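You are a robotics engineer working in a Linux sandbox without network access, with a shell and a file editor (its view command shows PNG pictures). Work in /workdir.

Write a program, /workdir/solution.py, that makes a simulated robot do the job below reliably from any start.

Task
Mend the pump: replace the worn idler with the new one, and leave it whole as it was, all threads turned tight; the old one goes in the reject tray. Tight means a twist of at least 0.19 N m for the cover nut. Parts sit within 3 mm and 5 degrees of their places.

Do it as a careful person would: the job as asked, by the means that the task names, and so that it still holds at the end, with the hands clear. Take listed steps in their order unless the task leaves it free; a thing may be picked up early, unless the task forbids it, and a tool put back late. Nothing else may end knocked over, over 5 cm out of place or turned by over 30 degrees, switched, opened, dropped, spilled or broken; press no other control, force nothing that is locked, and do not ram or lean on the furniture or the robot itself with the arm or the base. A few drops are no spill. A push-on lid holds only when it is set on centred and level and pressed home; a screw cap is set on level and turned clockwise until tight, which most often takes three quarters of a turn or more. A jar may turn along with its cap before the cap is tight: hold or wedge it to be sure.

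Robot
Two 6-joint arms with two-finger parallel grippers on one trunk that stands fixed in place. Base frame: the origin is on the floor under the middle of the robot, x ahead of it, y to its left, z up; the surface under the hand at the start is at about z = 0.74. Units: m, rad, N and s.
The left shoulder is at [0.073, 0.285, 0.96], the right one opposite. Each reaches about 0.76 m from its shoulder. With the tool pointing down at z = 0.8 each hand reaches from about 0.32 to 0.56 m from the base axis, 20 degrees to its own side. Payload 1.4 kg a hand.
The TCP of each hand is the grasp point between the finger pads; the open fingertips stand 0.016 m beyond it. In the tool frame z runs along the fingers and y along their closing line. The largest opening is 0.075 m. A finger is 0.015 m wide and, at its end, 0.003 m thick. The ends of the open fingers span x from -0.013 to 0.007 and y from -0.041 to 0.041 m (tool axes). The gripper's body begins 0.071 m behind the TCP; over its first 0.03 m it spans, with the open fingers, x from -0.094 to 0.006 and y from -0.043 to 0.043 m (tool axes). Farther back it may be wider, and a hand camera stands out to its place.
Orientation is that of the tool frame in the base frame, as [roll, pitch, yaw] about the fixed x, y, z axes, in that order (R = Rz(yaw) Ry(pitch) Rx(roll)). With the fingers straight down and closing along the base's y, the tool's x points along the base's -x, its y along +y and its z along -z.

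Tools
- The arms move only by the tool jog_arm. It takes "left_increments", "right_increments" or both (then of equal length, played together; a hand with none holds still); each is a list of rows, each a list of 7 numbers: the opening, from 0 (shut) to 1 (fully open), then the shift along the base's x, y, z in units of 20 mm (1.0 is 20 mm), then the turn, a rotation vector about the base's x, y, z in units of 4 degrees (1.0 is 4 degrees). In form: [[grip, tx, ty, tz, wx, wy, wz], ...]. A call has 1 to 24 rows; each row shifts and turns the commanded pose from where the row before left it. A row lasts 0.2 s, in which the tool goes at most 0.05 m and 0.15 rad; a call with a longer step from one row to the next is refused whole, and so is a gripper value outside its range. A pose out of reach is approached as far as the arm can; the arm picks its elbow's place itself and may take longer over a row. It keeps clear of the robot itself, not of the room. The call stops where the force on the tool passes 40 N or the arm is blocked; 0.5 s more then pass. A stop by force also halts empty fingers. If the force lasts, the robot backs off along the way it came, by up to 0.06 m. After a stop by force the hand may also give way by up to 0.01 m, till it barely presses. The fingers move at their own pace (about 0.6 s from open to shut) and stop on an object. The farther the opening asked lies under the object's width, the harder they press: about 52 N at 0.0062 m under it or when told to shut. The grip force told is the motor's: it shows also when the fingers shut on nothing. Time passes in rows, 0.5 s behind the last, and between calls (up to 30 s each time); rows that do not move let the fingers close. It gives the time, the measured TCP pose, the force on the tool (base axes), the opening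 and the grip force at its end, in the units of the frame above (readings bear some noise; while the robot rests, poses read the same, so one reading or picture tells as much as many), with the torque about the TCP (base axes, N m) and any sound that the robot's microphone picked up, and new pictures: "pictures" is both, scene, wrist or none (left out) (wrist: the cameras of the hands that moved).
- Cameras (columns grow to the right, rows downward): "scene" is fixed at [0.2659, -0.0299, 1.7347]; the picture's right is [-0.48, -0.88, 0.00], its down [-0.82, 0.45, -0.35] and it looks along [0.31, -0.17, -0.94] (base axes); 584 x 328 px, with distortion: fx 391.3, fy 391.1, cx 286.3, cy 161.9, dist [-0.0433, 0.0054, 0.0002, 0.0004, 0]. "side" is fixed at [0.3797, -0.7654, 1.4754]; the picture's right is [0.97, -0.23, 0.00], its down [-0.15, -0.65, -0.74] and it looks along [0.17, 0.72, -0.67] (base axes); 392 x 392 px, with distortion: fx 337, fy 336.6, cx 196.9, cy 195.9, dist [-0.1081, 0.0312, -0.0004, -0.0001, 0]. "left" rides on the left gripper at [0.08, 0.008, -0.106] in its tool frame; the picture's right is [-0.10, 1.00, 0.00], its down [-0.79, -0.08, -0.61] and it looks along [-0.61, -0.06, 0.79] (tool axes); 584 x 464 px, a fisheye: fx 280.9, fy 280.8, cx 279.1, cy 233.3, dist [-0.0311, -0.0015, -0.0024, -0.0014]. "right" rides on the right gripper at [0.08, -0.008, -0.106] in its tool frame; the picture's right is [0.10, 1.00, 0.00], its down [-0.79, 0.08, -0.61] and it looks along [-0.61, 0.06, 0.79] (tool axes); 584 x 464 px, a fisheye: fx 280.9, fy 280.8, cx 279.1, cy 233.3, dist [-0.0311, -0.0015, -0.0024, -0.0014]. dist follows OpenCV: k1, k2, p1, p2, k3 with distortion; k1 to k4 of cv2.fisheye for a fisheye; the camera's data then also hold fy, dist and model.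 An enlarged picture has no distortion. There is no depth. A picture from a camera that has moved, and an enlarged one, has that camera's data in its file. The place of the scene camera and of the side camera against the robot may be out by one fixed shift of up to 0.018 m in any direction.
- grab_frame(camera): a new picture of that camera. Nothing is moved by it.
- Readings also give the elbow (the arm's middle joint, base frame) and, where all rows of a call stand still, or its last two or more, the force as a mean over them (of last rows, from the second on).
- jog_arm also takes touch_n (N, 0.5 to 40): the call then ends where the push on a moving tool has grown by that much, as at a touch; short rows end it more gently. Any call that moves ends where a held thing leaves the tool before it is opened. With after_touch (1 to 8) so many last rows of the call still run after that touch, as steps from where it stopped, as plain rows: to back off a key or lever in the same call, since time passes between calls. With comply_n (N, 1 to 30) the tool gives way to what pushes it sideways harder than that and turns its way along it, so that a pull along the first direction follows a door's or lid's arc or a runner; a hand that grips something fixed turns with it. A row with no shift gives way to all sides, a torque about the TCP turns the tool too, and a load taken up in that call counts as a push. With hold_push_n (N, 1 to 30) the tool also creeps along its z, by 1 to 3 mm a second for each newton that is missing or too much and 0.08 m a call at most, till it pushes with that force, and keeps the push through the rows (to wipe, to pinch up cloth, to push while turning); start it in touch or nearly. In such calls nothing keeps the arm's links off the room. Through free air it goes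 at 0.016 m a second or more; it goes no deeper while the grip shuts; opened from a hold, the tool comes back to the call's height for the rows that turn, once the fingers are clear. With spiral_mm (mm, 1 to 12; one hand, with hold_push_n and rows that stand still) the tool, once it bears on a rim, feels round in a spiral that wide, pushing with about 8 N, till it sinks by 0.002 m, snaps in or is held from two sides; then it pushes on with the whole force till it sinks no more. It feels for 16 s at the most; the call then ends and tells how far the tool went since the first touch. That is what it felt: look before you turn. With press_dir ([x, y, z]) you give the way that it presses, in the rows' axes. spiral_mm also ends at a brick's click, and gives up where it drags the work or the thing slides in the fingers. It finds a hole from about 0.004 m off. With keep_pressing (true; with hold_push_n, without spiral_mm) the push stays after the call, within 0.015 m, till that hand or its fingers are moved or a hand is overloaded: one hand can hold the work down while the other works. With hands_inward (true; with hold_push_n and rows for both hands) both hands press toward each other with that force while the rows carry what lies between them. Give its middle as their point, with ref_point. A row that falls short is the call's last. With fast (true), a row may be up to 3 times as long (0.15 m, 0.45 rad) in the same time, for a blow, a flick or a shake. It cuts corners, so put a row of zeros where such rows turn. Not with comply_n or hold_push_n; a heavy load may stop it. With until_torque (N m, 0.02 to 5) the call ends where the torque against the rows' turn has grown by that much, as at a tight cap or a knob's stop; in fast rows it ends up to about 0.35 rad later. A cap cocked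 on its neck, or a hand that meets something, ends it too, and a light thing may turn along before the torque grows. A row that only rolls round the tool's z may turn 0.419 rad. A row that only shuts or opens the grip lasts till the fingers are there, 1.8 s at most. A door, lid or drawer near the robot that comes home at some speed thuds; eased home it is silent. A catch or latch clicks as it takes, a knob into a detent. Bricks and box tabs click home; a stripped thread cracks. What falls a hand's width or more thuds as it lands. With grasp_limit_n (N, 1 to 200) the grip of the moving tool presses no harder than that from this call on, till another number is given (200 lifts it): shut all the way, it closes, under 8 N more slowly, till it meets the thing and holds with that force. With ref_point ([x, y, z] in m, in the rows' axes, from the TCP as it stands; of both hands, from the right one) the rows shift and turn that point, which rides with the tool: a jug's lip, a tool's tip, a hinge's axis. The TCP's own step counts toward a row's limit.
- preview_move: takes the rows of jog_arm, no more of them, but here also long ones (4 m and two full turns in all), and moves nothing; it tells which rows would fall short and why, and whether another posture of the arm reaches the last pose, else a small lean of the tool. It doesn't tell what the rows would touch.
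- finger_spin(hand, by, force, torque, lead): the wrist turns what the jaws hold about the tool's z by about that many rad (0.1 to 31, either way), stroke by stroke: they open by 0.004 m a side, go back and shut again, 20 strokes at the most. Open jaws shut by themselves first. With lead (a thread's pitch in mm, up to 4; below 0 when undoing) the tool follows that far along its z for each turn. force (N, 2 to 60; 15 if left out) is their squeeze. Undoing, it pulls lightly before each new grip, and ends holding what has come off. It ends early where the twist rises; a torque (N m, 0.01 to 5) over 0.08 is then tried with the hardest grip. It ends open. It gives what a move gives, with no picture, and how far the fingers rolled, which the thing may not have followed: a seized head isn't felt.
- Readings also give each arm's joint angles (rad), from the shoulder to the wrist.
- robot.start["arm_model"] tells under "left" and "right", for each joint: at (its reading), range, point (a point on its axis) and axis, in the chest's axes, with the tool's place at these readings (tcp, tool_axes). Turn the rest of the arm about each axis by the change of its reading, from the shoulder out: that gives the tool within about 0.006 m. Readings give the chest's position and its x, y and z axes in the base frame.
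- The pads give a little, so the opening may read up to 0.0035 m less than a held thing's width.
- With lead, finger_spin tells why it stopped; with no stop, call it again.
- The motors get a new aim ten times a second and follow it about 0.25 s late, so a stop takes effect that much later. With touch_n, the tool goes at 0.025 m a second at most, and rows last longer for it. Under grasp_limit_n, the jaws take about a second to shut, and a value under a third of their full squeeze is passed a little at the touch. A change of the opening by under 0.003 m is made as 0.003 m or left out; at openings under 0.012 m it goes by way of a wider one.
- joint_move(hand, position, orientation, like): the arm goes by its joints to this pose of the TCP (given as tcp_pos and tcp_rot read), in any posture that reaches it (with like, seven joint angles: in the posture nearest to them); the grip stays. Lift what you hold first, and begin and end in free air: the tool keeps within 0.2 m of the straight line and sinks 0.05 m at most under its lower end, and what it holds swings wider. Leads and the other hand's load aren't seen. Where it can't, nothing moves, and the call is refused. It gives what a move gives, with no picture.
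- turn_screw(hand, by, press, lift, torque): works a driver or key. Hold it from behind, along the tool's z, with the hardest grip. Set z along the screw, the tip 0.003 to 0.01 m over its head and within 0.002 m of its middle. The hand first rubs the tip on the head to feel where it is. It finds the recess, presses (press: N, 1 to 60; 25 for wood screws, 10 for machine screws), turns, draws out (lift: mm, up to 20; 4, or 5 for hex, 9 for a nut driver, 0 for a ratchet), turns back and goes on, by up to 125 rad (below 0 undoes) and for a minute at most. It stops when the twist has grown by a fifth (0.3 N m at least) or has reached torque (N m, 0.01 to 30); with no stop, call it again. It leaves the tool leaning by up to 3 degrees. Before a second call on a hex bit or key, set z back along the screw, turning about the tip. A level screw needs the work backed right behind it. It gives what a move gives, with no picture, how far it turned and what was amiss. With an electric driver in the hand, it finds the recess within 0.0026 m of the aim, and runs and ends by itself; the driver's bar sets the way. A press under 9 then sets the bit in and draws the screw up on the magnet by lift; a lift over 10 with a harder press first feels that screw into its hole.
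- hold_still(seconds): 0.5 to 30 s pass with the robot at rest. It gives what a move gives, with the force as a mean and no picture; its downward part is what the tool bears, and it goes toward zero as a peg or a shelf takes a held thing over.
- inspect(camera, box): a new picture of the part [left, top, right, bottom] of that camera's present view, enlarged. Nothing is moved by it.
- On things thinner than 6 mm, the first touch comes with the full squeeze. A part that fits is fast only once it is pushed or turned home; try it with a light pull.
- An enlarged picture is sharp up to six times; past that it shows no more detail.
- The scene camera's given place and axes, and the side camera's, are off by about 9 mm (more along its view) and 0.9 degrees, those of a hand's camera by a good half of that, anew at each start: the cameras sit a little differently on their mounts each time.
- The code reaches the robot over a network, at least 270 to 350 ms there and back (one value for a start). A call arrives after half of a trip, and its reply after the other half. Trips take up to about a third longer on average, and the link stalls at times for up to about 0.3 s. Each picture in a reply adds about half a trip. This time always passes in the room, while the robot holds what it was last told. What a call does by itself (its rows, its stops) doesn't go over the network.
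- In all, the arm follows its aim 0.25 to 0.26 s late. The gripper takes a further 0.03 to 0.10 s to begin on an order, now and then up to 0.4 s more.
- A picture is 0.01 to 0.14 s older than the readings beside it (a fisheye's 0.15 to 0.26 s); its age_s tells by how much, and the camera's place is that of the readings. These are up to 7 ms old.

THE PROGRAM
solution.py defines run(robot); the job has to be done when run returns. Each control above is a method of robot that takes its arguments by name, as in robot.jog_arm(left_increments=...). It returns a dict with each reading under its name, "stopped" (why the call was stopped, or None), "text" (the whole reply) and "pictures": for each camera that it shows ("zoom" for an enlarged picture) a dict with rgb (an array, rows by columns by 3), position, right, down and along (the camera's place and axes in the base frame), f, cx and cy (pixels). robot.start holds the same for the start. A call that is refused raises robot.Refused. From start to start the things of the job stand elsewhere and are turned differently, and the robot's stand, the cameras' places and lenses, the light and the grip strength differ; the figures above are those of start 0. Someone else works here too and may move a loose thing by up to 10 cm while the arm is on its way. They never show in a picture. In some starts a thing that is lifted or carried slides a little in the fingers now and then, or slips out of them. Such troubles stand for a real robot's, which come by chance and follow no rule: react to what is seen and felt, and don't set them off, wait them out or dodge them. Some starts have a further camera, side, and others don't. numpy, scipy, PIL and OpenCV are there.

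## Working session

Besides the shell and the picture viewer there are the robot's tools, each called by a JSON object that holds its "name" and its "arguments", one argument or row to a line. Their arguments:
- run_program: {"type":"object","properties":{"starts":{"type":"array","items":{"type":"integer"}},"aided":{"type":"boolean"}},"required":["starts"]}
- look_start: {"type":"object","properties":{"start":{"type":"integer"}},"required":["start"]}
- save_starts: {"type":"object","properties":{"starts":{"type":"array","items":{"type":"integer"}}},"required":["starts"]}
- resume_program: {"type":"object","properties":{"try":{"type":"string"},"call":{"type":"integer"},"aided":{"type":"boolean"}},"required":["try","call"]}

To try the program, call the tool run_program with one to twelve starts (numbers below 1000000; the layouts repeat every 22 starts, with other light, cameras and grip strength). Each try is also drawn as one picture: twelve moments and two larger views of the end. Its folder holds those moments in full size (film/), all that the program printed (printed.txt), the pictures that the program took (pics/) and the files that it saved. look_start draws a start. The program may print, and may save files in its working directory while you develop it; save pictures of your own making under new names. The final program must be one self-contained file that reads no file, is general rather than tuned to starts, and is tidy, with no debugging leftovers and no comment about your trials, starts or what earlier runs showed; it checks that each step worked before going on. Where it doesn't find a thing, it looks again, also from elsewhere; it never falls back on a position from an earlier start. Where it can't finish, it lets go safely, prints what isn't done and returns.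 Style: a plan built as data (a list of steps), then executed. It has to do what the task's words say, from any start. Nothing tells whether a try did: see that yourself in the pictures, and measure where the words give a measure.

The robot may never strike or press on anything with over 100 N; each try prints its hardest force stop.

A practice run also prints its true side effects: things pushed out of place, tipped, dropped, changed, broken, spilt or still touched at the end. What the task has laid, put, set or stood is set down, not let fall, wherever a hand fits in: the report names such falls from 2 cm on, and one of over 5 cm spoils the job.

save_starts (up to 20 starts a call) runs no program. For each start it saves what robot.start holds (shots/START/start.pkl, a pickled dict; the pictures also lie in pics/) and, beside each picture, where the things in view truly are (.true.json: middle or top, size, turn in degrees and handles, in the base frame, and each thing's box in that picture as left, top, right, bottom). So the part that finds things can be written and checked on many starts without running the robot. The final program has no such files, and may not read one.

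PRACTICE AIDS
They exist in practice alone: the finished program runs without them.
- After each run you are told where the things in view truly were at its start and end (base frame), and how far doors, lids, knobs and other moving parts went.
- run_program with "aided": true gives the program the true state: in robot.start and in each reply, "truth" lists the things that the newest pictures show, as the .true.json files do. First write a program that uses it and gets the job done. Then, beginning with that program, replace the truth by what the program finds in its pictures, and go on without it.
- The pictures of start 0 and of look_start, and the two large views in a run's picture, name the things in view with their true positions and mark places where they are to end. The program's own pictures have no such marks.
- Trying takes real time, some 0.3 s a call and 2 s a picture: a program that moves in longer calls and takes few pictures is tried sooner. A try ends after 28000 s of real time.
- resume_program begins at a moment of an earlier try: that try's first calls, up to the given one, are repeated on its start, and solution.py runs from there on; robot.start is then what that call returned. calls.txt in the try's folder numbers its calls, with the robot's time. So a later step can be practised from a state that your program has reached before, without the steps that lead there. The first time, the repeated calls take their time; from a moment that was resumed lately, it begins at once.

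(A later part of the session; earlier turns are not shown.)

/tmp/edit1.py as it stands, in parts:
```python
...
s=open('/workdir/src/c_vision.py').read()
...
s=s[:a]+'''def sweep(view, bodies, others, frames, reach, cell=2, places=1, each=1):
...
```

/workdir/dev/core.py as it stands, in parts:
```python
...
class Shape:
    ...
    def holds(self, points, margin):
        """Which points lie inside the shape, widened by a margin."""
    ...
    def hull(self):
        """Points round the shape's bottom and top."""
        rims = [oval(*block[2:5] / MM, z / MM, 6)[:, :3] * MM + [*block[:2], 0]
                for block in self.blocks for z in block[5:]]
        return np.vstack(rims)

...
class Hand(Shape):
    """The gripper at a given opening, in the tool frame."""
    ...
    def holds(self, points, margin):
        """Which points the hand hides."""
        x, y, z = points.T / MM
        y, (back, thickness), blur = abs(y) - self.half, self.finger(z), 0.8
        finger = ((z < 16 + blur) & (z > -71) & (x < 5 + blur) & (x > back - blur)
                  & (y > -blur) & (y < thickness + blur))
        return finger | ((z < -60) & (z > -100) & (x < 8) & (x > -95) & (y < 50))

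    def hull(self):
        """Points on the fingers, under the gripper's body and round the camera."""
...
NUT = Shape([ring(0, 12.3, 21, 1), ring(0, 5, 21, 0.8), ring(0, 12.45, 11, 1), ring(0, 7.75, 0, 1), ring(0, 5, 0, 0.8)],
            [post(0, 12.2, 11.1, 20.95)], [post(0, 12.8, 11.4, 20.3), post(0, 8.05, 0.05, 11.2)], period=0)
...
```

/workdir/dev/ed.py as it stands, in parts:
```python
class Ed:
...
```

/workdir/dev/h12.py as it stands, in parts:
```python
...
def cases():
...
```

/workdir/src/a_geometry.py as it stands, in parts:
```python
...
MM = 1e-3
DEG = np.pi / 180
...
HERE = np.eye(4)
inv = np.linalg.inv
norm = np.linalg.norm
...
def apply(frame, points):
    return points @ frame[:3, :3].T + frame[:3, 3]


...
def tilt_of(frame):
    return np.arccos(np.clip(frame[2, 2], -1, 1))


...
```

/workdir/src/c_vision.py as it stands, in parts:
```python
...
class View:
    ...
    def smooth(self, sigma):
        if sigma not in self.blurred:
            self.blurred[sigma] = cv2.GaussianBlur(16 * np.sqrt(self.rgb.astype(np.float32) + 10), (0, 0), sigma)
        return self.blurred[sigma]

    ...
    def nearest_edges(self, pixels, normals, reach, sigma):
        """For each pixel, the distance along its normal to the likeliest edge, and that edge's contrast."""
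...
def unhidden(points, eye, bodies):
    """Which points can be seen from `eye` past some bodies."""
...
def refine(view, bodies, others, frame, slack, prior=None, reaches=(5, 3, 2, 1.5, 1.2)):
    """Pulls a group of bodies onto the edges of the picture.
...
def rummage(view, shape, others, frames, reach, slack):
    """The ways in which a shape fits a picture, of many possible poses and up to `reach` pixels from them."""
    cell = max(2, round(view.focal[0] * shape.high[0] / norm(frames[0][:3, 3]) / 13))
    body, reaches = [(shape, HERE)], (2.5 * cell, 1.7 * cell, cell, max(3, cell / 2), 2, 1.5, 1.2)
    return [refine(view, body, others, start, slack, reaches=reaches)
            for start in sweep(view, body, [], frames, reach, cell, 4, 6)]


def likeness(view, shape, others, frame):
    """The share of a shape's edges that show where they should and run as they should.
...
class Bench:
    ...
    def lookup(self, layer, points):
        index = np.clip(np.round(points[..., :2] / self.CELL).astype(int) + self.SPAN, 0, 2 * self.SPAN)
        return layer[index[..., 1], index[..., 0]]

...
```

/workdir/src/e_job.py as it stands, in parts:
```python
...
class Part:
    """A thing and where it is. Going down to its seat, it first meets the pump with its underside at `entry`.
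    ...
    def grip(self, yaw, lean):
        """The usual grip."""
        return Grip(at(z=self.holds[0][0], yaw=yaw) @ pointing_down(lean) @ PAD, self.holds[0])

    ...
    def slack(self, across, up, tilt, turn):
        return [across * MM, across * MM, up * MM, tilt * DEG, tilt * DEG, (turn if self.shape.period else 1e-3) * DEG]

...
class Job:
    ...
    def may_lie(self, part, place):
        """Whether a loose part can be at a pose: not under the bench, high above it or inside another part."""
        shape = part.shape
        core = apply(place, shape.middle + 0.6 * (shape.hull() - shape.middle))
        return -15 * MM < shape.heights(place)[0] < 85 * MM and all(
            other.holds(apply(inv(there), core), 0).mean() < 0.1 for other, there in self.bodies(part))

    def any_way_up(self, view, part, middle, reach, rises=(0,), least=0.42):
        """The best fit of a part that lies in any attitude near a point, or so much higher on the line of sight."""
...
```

```bash
cd /workdir && cat dev/harness.py dev/build.py dev/ed.py dev/off.py; cat dev/h12.py dev/h14.py
```

```text
KEY_WORDS=('Setback','FOUND','Hopeless','Trying','ASTRAY','TRUTH','FINISHED','Error','Trouble:','Astray:','Refused','draw_tight','crack','Not done','NOTE')
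import io,pickle,traceback,time,os,sys,glob,functools
np.set_printoptions(precision=2,suppress=True,linewidth=220)
STOP_AFTER=99; EXPERIMENT=None
def fmt(T): return f"{T[:3,3]*1000} r{rvec(T)/DEG} tilt{tilt_of(T)/DEG:.0f}" if T[2,2]>-0.5 else f"{T[:3,3]*1000} yaw{yaw_of(T)/DEG:.1f} lean{180-tilt_of(T)/DEG:.1f}"
def fg(g): return f"{g[:3]*1000} r{g[3:]/DEG}"
def short(r): return f"t{r.get('time_s')} F{r.get('right_force')} M{r.get('right_moment')} w{r.get('right_gripper_width')} g{r.get('right_gripper_force')} "+' | '.join(l for l in r['text'].split('\n') if not l.startswith(('time_s','left_','right_','chest','right joints allow','truth')))[:330]
class Log:
    def __init__(s,robot): s.r=robot; s.start=robot.start; s.Refused=robot.Refused; s.n=0; s.t=0; s.pics={}; s.log=[]
    def __getattr__(s,n):
        def f(**k):
            r=getattr(s.r,n)(**k); s.n+=1; s.t=r.get('time_s',s.t)
            s.log.append((s.n,n,k,{a:b for a,b in r.items() if a!='pictures'}))
            if n in('inspect','grab_frame'):
                p=dict(list(r['pictures'].values())[0]); p['rgb']=cv2.imencode('.jpg',p['rgb'],[cv2.IMWRITE_JPEG_QUALITY,97])[1]; s.pics[s.n]=[p,None]
            else:
                o={a:b for a,b in k.items() if 'increments' not in a}
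                if o or r['stopped'] or 'heard' in r['text'] or 'sound' in r['text']: say(f"#{s.n} {o} {short(r)}")
            return r
        return f
DEPTH=[0]
def say(*a): print('  '*DEPTH[0]+' '.join(map(str,a)))
def snapshot(job): return dict(parts={n:(p.place if p in job.standing() else None,p.seated) for n,p in job.parts.items()},held=job.held and job.held.name,in_hand=job.grip and inv(job.grip.tool),tool=job.arm.tool,mount=job.arm.mount,width=job.arm.width)
def show(v):
    if isinstance(v,Part): return v.name
    if isinstance(v,Grip): return f'grip w{v.width*1e3:.0f} o{v.opening*1e3:.0f} {fmt(v.tool)}'
    if isinstance(v,Match): return f'{v.support:.2f}/{v.count}'
    if isinstance(v,np.ndarray) and v.shape==(3,): return str(v*1000)
    if isinstance(v,np.ndarray) and v.shape==(4,4): return fmt(v)
    if isinstance(v,(float,np.floating)): return f'{v:.4f}'
    if isinstance(v,tuple): return '('+','.join(map(show,v))+')'
    if isinstance(v,(list,View)) or callable(v): return '.'
    return str(v)
def traced(name,enter=True):
    f=getattr(Job,name)
    @functools.wraps(f)
    def g(job,*a,**k):
        head=f"{name}({', '.join(map(show,a))})"
        if enter: say(f"> {head} #{job.robot.n} t{job.robot.t}"); DEPTH[0]+=1
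        if name not in('see_held','any_way_up'): MATCHES.clear()
        before=job.arm.tool
        try: r=f(job,*a,**k)
        finally:
            if enter: DEPTH[0]-=1
            if job.robot.n in job.robot.pics: job.robot.pics[job.robot.n][1]=snapshot(job)
        if name=='see': say(f"see #{job.robot.n} {' '.join(MATCHES)} jump {fg(gap(before,job.arm.tool))}"+(f" carried {fmt(job.carried())} hand {inv(job.grip.tool)[:3,3]*1000}" if job.held else f" tool {fmt(job.arm.tool)}"))
        elif name=='examine': say(f"examine #{job.robot.n} {a[0].name} {r} {' '.join(MATCHES)} guess {a[1][:3,3]*1000} -> {fmt(a[0].place) if r else ''}")
        elif name=='see_held': pass
        elif name=='any_way_up': say(f'any_way_up #{job.robot.n} {a[2]*1000} {show(r)} like {likeness(a[0],a[1].shape,job.in_the_way(a[1]),r.frame) if r.count else 0:.2f}',fmt(job.arm.camera@r.frame) if r.count else '')
        elif r is not None or not enter: say(f"= {head} -> {show(r)}")
        return r
    setattr(Job,name,g)
MATCHES=[]
_follow=follow
def follow(*a,**k):
    m=_follow(*a,**k); MATCHES.append(f'{m.support:.2f}/{m.count}'); return m
for n in 'take nudge lift set_down insert regrip comes_off overlook find steer hunt park fetch'.split(): traced(n)
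for n in 'see see_held any_way_up examine gauge grip_for any_grip choose_goal stroke twist draw_tight'.split(): traced(n,False)
def save_state(job,index):
    a=job.arm
    st=dict(index=index,n=job.robot.n,arm={k:v for k,v in a.__dict__.items() if k not in('robot','chain','lens','reply')},chain=a.chain.__dict__,lens={**a.lens.__dict__,'blurred':{}},bench=(job.bench.bare,job.bench.strange),
            parts={n:(p.place,p.seated,p.seat,p.lost,p.dropped) for n,p in job.parts.items()},held=job.held and job.held.name,grip=job.grip and job.grip.__dict__)
    pickle.dump(st,open(f'state_{job.robot.n}.pkl','wb'))
def load_state(robot,path):
    st=pickle.load(open(path,'rb')); now=robot.start
    robot.start=pickle.load(open('/workdir/shots/0/start.pkl','rb')); job=Job(robot); robot.start=now
    job.arm.__dict__.update(st['arm']); job.arm.chain.__dict__.update(st['chain']); job.arm.lens.__dict__.update(st['lens']); job.bench.bare,job.bench.strange=st['bench']
    for n,v in st['parts'].items():
        p=job.parts[n]; p.place,p.seated,p.seat=v[:3]
        if len(v)>3: p.lost,p.dropped=v[3:]
    job.held=st['held'] and job.parts[st['held']]; robot.n=st['n']; index=st['index']
    if 'grip' in st:
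        if st['grip']: job.grip=Grip(HERE,(0,0,0)); job.grip.__dict__.update(st['grip'])
    else:
        index={5:4,6:5,7:5}.get(index,index-2*(index>7))
        if job.held: job.grip=Grip(inv(st['in_hand']),job.held.holds[0]); job.held.place=job.carried()
    if LOST: p=job.parts[LOST]; p.lost,p.seated=True,False
    return job,index
LOST=None
RESUME=None; INDEX=[0]
_find=Job.find
def find(job,part,*a):
    save_state(job,INDEX[0]); say('ASTRAY',part.name,'state',job.robot.n)
    try: _find(job,part,*a); say('FOUND',job.robot.n,fmt(part.place),'base',apply(job.arm.in_base(part.place),part.shape.middle)*1000)
    finally: say('TRUTH',[(t['name'],t['centre'],t.get('tilt')) for r in job.robot.log[-6:] for t in r[3].get('truth',[]) if part.name.split()[-1] in t['name']][-2:])
Job.find=find
def run(robot):
    REAL=sys.stdout; sys.stdout=BUF=io.StringIO()
    robot=Log(robot); t0=time.process_time()
    job,first=load_state(robot,'/workdir/runs/'+RESUME) if RESUME else (Job(robot),0)
    try:
        if EXPERIMENT: EXPERIMENT(job)
        else:
            for index,step in list(enumerate(PLAN))[first:STOP_AFTER]:
                say(f'===== {index} {step[0].__name__} {step[1:]} #{robot.n} t{robot.t} cpu{time.process_time()-t0:.0f}')
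                INDEX[0]=index; job.carry_out(*step); save_state(job,index+1)
                if step[0].__name__=='read_drive': say('drive',fmt(job.parts['driving gear'].place))
                if index in(1,2,3): say('errors',job.arm.errors[:6]/DEG,job.arm.errors[6:]*1000,'pump',fmt(job.arm.pump()),'mount',fg(gap(MOUNT,job.arm.mount)))
            say(f'FINISHED #{robot.n} t{robot.t} cpu{time.process_time()-t0:.0f}')
    except Exception: traceback.print_exc(file=sys.stdout)
    out=sys.stdout=REAL; open('log.txt','w').write(BUF.getvalue()); print('\n'.join(l.strip()[:200] for l in BUF.getvalue().split('\n') if any(w in l for w in KEY_WORDS)))
    pickle.dump(robot.pics,open('pics.pkl','wb')); pickle.dump(robot.log,open('log.pkl','wb'))
import sys,glob
src=''.join(open(f).read() for f in sorted(glob.glob('/workdir/src/*.py')))
open('/workdir/dev/core.py','w').write(src)
if len(sys.argv)>1:
    src+='\n'+open('/workdir/dev/harness.py').read()+'\n'+''.join(open('/workdir/dev/'+a).read() if a.endswith('.py') else a+'\n' for a in sys.argv[1:])
open('/workdir/solution.py','w').write(src.rstrip()+'\n')
class Ed:
    def __init__(s,f): s.f='/workdir/src/'+f; s.s=open(s.f).read()
    def __enter__(s): return s
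    def __call__(s,a,b):
        assert s.s.count(a)==1,(s.s.count(a),a); s.s=s.s.replace(a,b)
    def method(s,name,text):
        import re
        m=re.search(r'^(    @staticmethod\n)?    def '+name+r'\(.*?(?=^    def |^    @|^    # ----|^\S|\Z)',s.s,re.S|re.M); assert m,name
        tail=m.group(0)[len(m.group(0).rstrip('\n')):]
        s.s=s.s[:m.start()]+(text.strip('\n')+tail if text else '')+s.s[m.end():]
    def __exit__(s,t,*a):
        if t is None: open(s.f,'w').write(s.s)
import sys,pickle,time; sys.path.insert(0,'/workdir/dev')
exec(open('/workdir/dev/core.py').read())
exec(open('/workdir/dev/harness.py').read())
class Stub:
    start=None; n=0; t=0; pics={}; log=[]
    class Refused(Exception): pass
def offline(path):
    r=Stub(); job,index=load_state(r,'/workdir/runs/'+path); return job
from h1 import *
import copy
def yellow(v):
    r,g,b=np.moveaxis(v.smooth(1.0),2,0); return g*g/(r*b),r>g
def cases():
    fixed={'030_start11':(range(510,583),pose(rot(np.array([-22,-92,-138])*DEG),[0,0,0]),np.array([-191,-5,11])*MM)}
    for run in ('024_start1','026_start1','027_start3','030_start11'):
        P=load(run); log=open(f'/workdir/runs/{run}/log.txt').read()
        ids=sorted({int(n) for n in re.findall(r'any_way_up #(\d+)',log)+re.findall(r'examine #(\d+) second nut',log)})
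        for n in ids:
            p,s=P[n]; C=s['tool']@s['mount']; v=View(p); pl=s['parts']['second nut'][0]
            m=re.search(r'any_way_up #%d \[(.*?)\]'%n,log); aim=np.array(m.group(1).split(),float)*MM if m else None
            if run in fixed and n in fixed[run][0]:
                pl=fixed[run][1].copy(); pl[:3,3]=fixed[run][2]-apply(fixed[run][1],NUT.middle)
                if aim is not None and norm(aim-fixed[run][2])>.04: pl=None
            elif pl is None:
                f=re.search(r'FOUND %d \[(.*?)\] r\[(.*?)\]'%n,log)
                if not f: continue
                pl=pose(rot(np.array(f.group(2).split(),float)*DEG),np.array(f.group(1).split(),float)*MM)
            if pl is not None and not 40*DEG<tilt_of(pl)<120*DEG: continue
            B=[(SH[k],q) for k,(q,_) in s['parts'].items() if q is not None and k!='second nut']
            middle=apply(pl,NUT.middle)+[.004,-.003,0] if pl is not None else aim
            yield run,n,v,C,B,placed(B,inv(C))+[(Hand(s['width']),inv(s['mount']))],middle,pl
if __name__=='__main__':
    W=[]
    for k in range(26):
        s=pickle.load(open(f'/workdir/shots/{k}/start.pkl','rb')); y,_=yellow(View(s['pictures']['right'])); W.append(np.percentile(y[60:150,180:400],[50,99.5]))
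    print(np.array(W).T)
    ims=[];L=[]
    for run,n,v,C,B,others,middle,pl in cases():
        y,warm=yellow(v); x,yy=v.pixels(apply(inv(C),middle)); sc=v.focal[0]*MM/norm(middle-C[:3,3]); h=int(24*sc)
        im=np.dstack([np.clip((y-1.1)*600,0,255)*warm]*3).astype(np.uint8); im[(y>1.28)&warm]=(255,255,0)
        crop=lambda a:cv2.resize(cv2.getRectSubPix(a,(2*h,2*h),(float(x),float(yy))),(110,110),interpolation=cv2.INTER_AREA)
        ims.append(cv2.copyMakeBorder(np.hstack([crop(v.rgb),crop(im)]),0,0,0,0,0)); L.append(n)
    print(len(ims)); mosaic(ims,'m1.png',8,220,L)
from h12 import *
D={**pickle.load(open('sil0.pkl','rb')),**pickle.load(open('sil1.pkl','rb'))}
def err(W,pl): return norm(apply(W,NUT.middle)-apply(pl,NUT.middle))*1e3, np.arccos(np.clip(W[:3,2]@pl[:3,2],-1,1))/DEG
for key in sorted(D):
    pl,R=D[key]; s=f'{key[0][:3]} {key[1]}'
    for tag,score in (('plain',lambda r:r[3]),('sil+',lambda r:r[4]+r[5]),('mix',lambda r:r[6]),('mix+',lambda r:r[4]+r[5])):
        c=[r for r in R if r[0]==tag]
        if not c: s+=' | none'; continue
        b=max(c,key=score); e=err(b[1],pl) if pl is not None else (99,99)
        s+=f' | {tag} {"ok " if e[0]<9 and e[1]<14 else "BAD"} {e[0]:3.0f} {e[1]:3.0f} s{b[2]:.2f} {b[3]:.2f} {b[4]:.2f} {b[5]:.2f} {b[6]:.2f}'
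    print(s)
```

```bash
cd /workdir && cat dev/h13.py dev/h1.py; ls dev | tr '\n' ' '
```

```text
from h12 import *
def brass_view(v,keep):
    y,warm=yellow(v); m=cv2.morphologyEx(((y>1.24)&warm).astype(np.uint8),cv2.MORPH_OPEN,np.ones((3,3))); m=cv2.morphologyEx(m,cv2.MORPH_CLOSE,np.ones((5,5)))
    o=copy.copy(v); o.blurred={}; o.rgb=(v.rgb*keep+m[...,None]*150+40).astype(np.uint8); return o
def like(view,shape,others,frame,tol):
    points, directions = in_sight(view, [(shape, frame)], [], np.inf)
    pixels, normals = view.project(HERE, points, directions); px=tol*MM*view.focal[0]/frame[2,3]
    offsets, across = view.nearest_edges(pixels, normals, max(1.2,px), 1.0)
    ends = view.sample(pixels + normals * offsets[:, None] + [[[1, -1]], [[-1, 1]]] * normals[:, ::-1] / 2, 1.0)
    found = (abs(offsets) < px) & (across > 3)
    found &= (norm(ends[0] - ends[1], axis=1) < across / 2) & unhidden(points, np.zeros(3), others)
    ways = (np.arctan2(normals[:, 1], normals[:, 0]) % np.pi * 6 / np.pi).astype(int) % 6
    return np.average(found, weights=1 / (np.bincount(ways)[ways] + len(ways) / 40))
if __name__=='__main__':
    part=Part('n',NUT); out={}
    for j,(run,n,v,C,B,others,middle,pl) in enumerate(cases()):
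        if j%2!=int(sys.argv[1]): continue
        sight=C[:3,3]-middle; frames=[inv(C)@pose(place=middle+sight*r/sight[2])@a for r in ((0,) if pl is not None else (0,.028,.056)) for a in part.tumbled()]
        reach=.014*v.focal[0]/norm(sight); b0,b1=brass_view(v,0),brass_view(v,.2); R=[]
        for tag,w in (('plain',v),('sil',b0),('mix',b1)):
            for m in rummage(w,NUT,others,frames,reach,part.slack(15,15,15,15))[:8]:
                ms=[(tag,m)]
                if w is not v: ms.append((tag+'+',refine(v,[(NUT,HERE)],others,m.frame,part.slack(2,2,3,3),reaches=(2,1.5,1.2))))
                for t,m in ms:
                    if m.count: R.append((t,C@m.frame,m.support,likeness(v,NUT,others,m.frame),like(v,NUT,others,m.frame,.3),like(b0,NUT,others,m.frame,.5),like(b1,NUT,others,m.frame,.4)))
        out[run,n]=(pl,R)
    pickle.dump(out,open(f'sil{sys.argv[1]}.pkl','wb'))
"""collect rummage candidates on tiles"""
import sys,time,re; sys.path.insert(0,'/workdir/dev')
from show import *
cv2.setNumThreads(1)
np.set_printoptions(precision=2,suppress=True,linewidth=200)
TR={'018_start12':('first nut',[0.388,-0.297,0.752],68,[.52,-.2]),'019_start1':('second nut',[0.428,-0.031,0.762],180,[.47,-.1]),'020_start3':('second nut',[0.535,-0.207,0.807],68,[.52,-.25]),'021_start11':('second nut',[0.464,-0.009,0.752],68,[.47,-.2])}
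def tiles(run):
    P=load(run); name,tr,tilt,pump=TR[run]; tr=np.array([-(tr[1]-pump[1]),tr[0]-pump[0],tr[2]-.74])
    if run.startswith('018'):
        for n,m in re.findall(r'any_way_up #(\d+) \[(.*?)\]',open(f'/workdir/runs/{run}/log.txt').read()):
            m=np.array(m.split(),float)*MM; P[int(n)][1].update(middle=m,reach=.08,rises=np.array([0,28,56,84] if norm(m)<.17 else [0])*MM)
    for i,(p,s) in P.items():
        if s and 'middle' in s:
            C=s['tool']@s['mount']; B=[(SH[n],pl) for n,(pl,_) in s['parts'].items() if pl is not None]
            yield i,View(p),s,C,B,placed(B,inv(C))+[(Hand(s['width']),inv(s['mount']))],tr,tilt
if __name__=='__main__':
  for run in sys.argv[1:]:
    out={}; part=Part('n',NUT); t0=time.time()
    for i,v,s,C,B,others,tr,tilt in tiles(run):
        middle=s['middle']; sight=C[:3,3]-middle
        frames=[inv(C)@pose(place=middle+sight*r/sight[2])@a for r in s['rises'] for a in part.tumbled()]
        out[i]=[(m.frame,m.support,m.count) for m in rummage(v,NUT,others,frames,s['reach']*v.focal[0]/norm(sight),part.slack(15,15,15,15))]
    print(run,len(out),time.time()-t0); pickle.dump(out,open(f'cand_{run}.pkl','wb'))
__pycache__ ba.py ba2.py ba3.py ba4.py ba5.py ba6.py bmap.py build.py cand2_018_start12.pkl cand2_019_start1.pkl cand2_020_start3.pkl cand2_021_start11.pkl cand_018_start12.pkl cand_019_start1.pkl cand_020_start3.pkl cand_021_start11.pkl core.py e1.py e2.py e3.py e4.py e5.py e6.py e7.py ed.py fit0.py g1.py g2.py g3.py h1.py h10.py h11.py h12.py h13.py h14.py h2.py h3.py h4.py h5.py h6.py h7.py h8.py h9.py harness.py lay.py lib0.py m1.png m2.png mosaic.py nutp.npy nutviews.pkl nutviews2.pkl off.py open_C.pkl p1.py pr.sh rows.pkl show.py sil0.pkl sil1.pkl t1.py t10.py t11.py t12.py t13.py t14.py t15.py t16.py t17.py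 t2.py t3.py t4.py t5.py t6.py t7.py t8.py t9.py x0.py x1.py 
```

```bash
cd /workdir/dev && cp -r ../src ../src_v30 && python3 - <<'E'
from ed import Ed
with Ed('a_geometry.py') as e:
    e("from contextlib import suppress\n","from contextlib import suppress\nfrom copy import copy\n")
with Ed('c_vision.py') as e:
    e('''    def colour(self, points):''','''    def brass(self):
        """The same view, dimmed but for what is of brass."""
        red, green, blue = np.moveaxis(self.smooth(1.0), 2, 0)
        mask = ((green ** 2 > 1.24 * red * blue) & (red > green)).astype(np.uint8)
        for operation, size in (cv2.MORPH_OPEN, 3), (cv2.MORPH_CLOSE, 5):
            mask = cv2.morphologyEx(mask, operation, np.ones((size, size)))
        view = copy(self)
        view.rgb, view.blurred = 0.2 * self.rgb + 150 * mask[..., None] + 40, {}
        return view

    def colour(self, points):''')
    e('''    offsets, across = view.nearest_edges(pixels, normals, 1.2, 1.0)
''','''    allowed = 0.3 * MM * view.focal[0] / frame[2, 3]
    offsets, across = view.nearest_edges(pixels, normals, max(1.2, allowed), 1.0)
''')
    e('''    found = (abs(offsets) < min(1, 0.3 * MM * view.focal[0] / frame[2, 3])) & (across > 3)
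    found &= (norm(ends[0] - ends[1], axis=1) < across / 2) & unhidden(points, np.zeros(3), others)
''','''    found = (abs(offsets) < allowed) & (across > 3) & (norm(ends[0] - ends[1], axis=1) < across / 2)
    found &= unhidden(points, np.zeros(3), others)
''')
with Ed('e_job.py') as e:
    e('''        for match in rummage(view, part.shape, others, frames, reach * view.focal[0] / norm(sight),
                             part.slack(15, 15, 15, 15)):
            if match.support > 0.6 and self.may_lie(part, camera @ match.frame):
''','''        question = part.shape, others, frames, reach * view.focal[0] / norm(sight), part.slack(15, 15, 15, 15)
        matches = rummage(view, *question)
        if part.shape is NUT:
            matches += [refine(view, [(NUT, HERE)], others, match.frame, part.slack(2, 2, 3, 3), reaches=(2, 1.5, 1.2))
                        for match in rummage(view.brass(), *question)]
        for match in matches:
            if match.support > 0.5 and self.may_lie(part, camera @ match.frame):
''')
    e('''        local = [(shape, apply(inv(there), points)) for shape, there in self.bodies(part)]
        hits = [any(shape.holds(p, margin * MM).any() for shape, p in local) for margin in (2.5, 6, 12)]
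        if hits[0]:
            return np.inf
''','''        closing = apply(tool, np.vstack([Hand(width).hull() for width in np.linspace(grip.width, grip.opening, 4)]))
        if self.hits(closing, 0, part) or self.hits(points, 2.5 * MM, part):
            return np.inf
''')
    e('''        return (1.5 * hits[1] + 0.4 * hits[2] + 5 * max(0, 0.15 - room)
                + 2 * (over_strange < 80 * MM).any() + 8 * (over_strange < 40 * MM).any())
''','''        return (1.5 * self.hits(points, 6 * MM, part) + 0.4 * self.hits(points, 12 * MM, part)
                + 5 * max(0, 0.15 - room) + 2 * (over_strange < 80 * MM).any() + 8 * (over_strange < 40 * MM).any())
''')
    e('''    def strain(self, part, place, grip):''','''    def hits(self, points, margin, *but):
        """Whether any of some points comes within a margin of a part."""
        return any(shape.holds(apply(inv(place), points), margin).any() for shape, place in self.bodies(*but))

    def strain(self, part, place, grip):''')
    e('''            if not (any(shape.holds(apply(inv(place), swept), 12 * MM).any() for shape, place in self.bodies())
                    or self.bench.lookup(self.bench.strange, swept[swept[:, 2] < 75 * MM]).any()):
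''','''            low = swept[swept[:, 2] < 75 * MM]
            if not (self.hits(swept, 12 * MM) or self.bench.lookup(self.bench.strange, low).any()):
''')
    e('''Hand(width).hull() for width in np.linspace(grip.width, grip.opening, 4)''','''hand_hull(width) for width in np.linspace(grip.width, grip.opening, 4)''') if 0 else None
E
cd .. && python3 dev/build.py && cat > dev/h15.py <<'E'
from h12 import *
class J(Job):
    def __init__(s): pass
    def bodies(s,*b): return s.B
    def in_the_way(s,*b): return s.O
class A: pass
def err(W,pl): return norm(apply(W,NUT.middle)-apply(pl,NUT.middle))*1e3, np.arccos(np.clip(W[:3,2]@pl[:3,2],-1,1))/DEG
part=Part('n',NUT)
for j,(run,n,v,C,B,others,middle,pl) in enumerate(cases()):
    if j%2!=int(sys.argv[1]): continue
    job=J(); job.arm=A(); job.arm.camera=C; job.B=B; job.O=others; t=time.process_time()
    m=job.any_way_up(v,part,middle,.014,(0,) if pl is not None else (0,.028,.056),0.3)
    e=err(C@m.frame,pl) if pl is not None and m.count else (99,99)
    print(run[:3],n,'nut ' if pl is not None else 'NONE', ('ok ' if e[0]<9 and e[1]<14 else 'BAD') if m.count else '---', f'{e[0]:.0f} {e[1]:.0f} s{m.support:.2f}/{m.count} like{likeness(v,NUT,others,m.frame) if m.count else 0:.2f}', (apply(C@m.frame,NUT.middle)*1000).round(), f'tilt{tilt_of(C@m.frame)/DEG:.0f} {time.process_time()-t:.0f}s')
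E
cd dev; (python3 h15.py 0 > o0.txt & python3 h15.py 1 > o1.txt; wait); cat o0.txt o1.txt | sort
```

```text
024 316 nut  ok  0 0 s0.87/162 like0.81 [-21. -63.  13.] tilt68 4s
026 338 nut  ok  0 0 s0.79/154 like0.67 [-117. -122.   13.] tilt68 4s
026 341 nut  ok  0 0 s0.98/149 like0.92 [-118. -121.   13.] tilt68 4s
026 343 nut  ok  0 0 s0.96/145 like0.90 [-118. -120.   12.] tilt68 4s
026 345 nut  ok  0 1 s0.97/113 like0.94 [-117. -121.   11.] tilt66 4s
026 347 nut  ok  1 2 s0.98/114 like0.95 [-117. -121.   11.] tilt65 4s
026 349 nut  ok  0 0 s0.97/113 like0.96 [-117. -121.   11.] tilt66 4s
026 397 nut  ok  0 0 s0.85/165 like0.78 [-115. -141.   13.] tilt68 4s
026 400 nut  ok  0 0 s0.95/144 like0.88 [-116. -140.   13.] tilt68 4s
026 402 nut  ok  0 0 s0.96/145 like0.89 [-116. -139.   12.] tilt68 4s
026 404 nut  ok  0 1 s0.91/135 like0.90 [-115. -140.   11.] tilt68 4s
026 406 nut  ok  0 0 s0.96/111 like0.92 [-116. -140.   11.] tilt67 4s
027 594 nut  BAD 56 100 s0.55/77 like0.30 [-49.  51.  25.] tilt48 4s
027 597 nut  ok  1 0 s0.79/139 like0.67 [-43.  17.  68.] tilt69 4s
027 599 nut  ok  0 0 s0.80/137 like0.64 [-43.  17.  68.] tilt69 4s
027 601 nut  ok  0 1 s0.77/119 like0.54 [-44.  17.  67.] tilt68 4s
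027 609 nut  ok  0 0 s0.77/151 like0.77 [-98. -26.  14.] tilt68 4s
027 612 nut  ok  1 1 s0.70/102 like0.71 [-100.  -25.   15.] tilt67 4s
027 614 nut  ok  1 3 s0.74/100 like0.73 [-98. -25.  14.] tilt66 4s
027 616 nut  ok  5 5 s0.89/103 like0.83 [-95. -24.  12.] tilt67 4s
027 618 nut  ok  1 2 s0.83/96 like0.85 [-97. -26.  14.] tilt70 4s
027 620 nut  ok  1 6 s0.88/102 like0.91 [-96. -25.  12.] tilt65 4s
027 622 nut  ok  1 2 s0.87/101 like0.91 [-96. -26.  13.] tilt70 4s
030 514 nut  ok  7 1 s0.82/80 like0.43 [-186.   -5.   16.] tilt67 4s
030 520 NONE --- 99 99 s0.00/0 like0.00 [-72. -12. 270.] tilt143 3s
030 525 nut  ok  6 1 s0.70/167 like0.60 [-194.   -4.    6.] tilt68 4s
030 526 NONE --- 99 99 s0.00/0 like0.00 [  34. -137.  299.] tilt146 4s
030 531 NONE --- 99 99 s0.00/0 like0.00 [ 183. -144.  304.] tilt145 3s
030 540 NONE --- 99 99 s0.00/0 like0.00 [ 110. -134.  302.] tilt146 3s
030 541 nut  BAD 12 2 s0.55/136 like0.57 [-180.   -8.   14.] tilt70 4s
030 544 nut  ok  3 4 s0.66/143 like0.57 [-194.   -5.   12.] tilt70 4s
030 547 nut  BAD 15 8 s0.56/120 like0.42 [-191.  -12.   24.] tilt61 4s
030 552 nut  ok  2 1 s0.72/156 like0.52 [-191.   -7.   12.] tilt68 4s
030 557 nut  ok  8 1 s0.86/61 like0.34 [-186.   -5.   17.] tilt68 4s
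030 563 NONE --- 99 99 s0.00/0 like0.00 [-73. -15. 268.] tilt143 3s
030 568 nut  ok  6 1 s0.69/164 like0.53 [-194.   -4.    6.] tilt68 4s
030 571 nut  ok  3 1 s0.70/150 like0.59 [-193.   -4.   13.] tilt67 4s
030 573 nut  ok  4 2 s0.67/139 like0.58 [-191.   -5.   15.] tilt66 4s
030 575 nut  ok  4 2 s0.77/166 like0.52 [-190.   -5.   15.] tilt67 4s
030 577 nut  ok  3 3 s0.62/127 like0.58 [-191.   -2.   11.] tilt70 4s
030 579 nut  ok  4 3 s0.60/124 like0.53 [-192.   -1.   11.] tilt71 4s
030 581 nut  ok  3 1 s0.67/140 like0.61 [-190.   -4.   14.] tilt67 4s
030 622 nut  ok  7 1 s0.70/174 like0.52 [-192.   -8.   15.] tilt69 4s
030 625 nut  ok  3 1 s0.75/142 like0.53 [-197.   -5.   11.] tilt68 4s
030 627 nut  ok  0 0 s0.76/153 like0.54 [-196.   -6.   14.] tilt67 4s
030 629 nut  ok  0 0 s0.75/151 like0.63 [-196.   -6.   13.] tilt67 4s
030 631 nut  ok  0 0 s0.71/144 like0.61 [-195.   -6.   14.] tilt67 4s
030 633 nut  ok  0 0 s0.71/145 like0.66 [-196.   -6.   14.] tilt67 4s
030 644 nut  --- 99 99 s0.00/0 like0.00 [-247. -177.  139.] tilt133 4s
030 649 nut  ok  0 0 s0.81/154 like0.79 [-216. -111.   14.] tilt68 4s
030 652 nut  ok  0 0 s0.84/124 like0.87 [-217. -108.   12.] tilt69 4s
030 654 nut  ok  0 0 s0.87/120 like0.86 [-215. -107.   13.] tilt70 4s
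030 656 nut  ok  2 6 s0.84/97 like0.87 [-216. -107.   14.] tilt73 4s
030 665 nut  ok  0 0 s0.84/156 like0.76 [-222. -117.   14.] tilt68 4s
030 668 nut  ok  0 0 s0.89/131 like0.88 [-225. -116.   14.] tilt69 4s
030 670 nut  BAD 5 27 s0.81/94 like0.86 [-224. -117.   10.] tilt43 4s
030 672 nut  ok  3 5 s0.82/95 like0.83 [-224. -115.   15.] tilt74 4s
030 674 nut  BAD 3 19 s0.86/100 like0.86 [-223. -116.   13.] tilt61 4s
```

```bash
cd /workdir/dev && python3 - <<'E'
from ed import Ed
with Ed('e_job.py') as e:
    e("for _ in range(10):\n            try:","for _ in range(16):\n            try:")
E
cd .. && python3 dev/build.py STOP_AFTER=99 && python3 -c "import solution"
```

```text
(no output)
```

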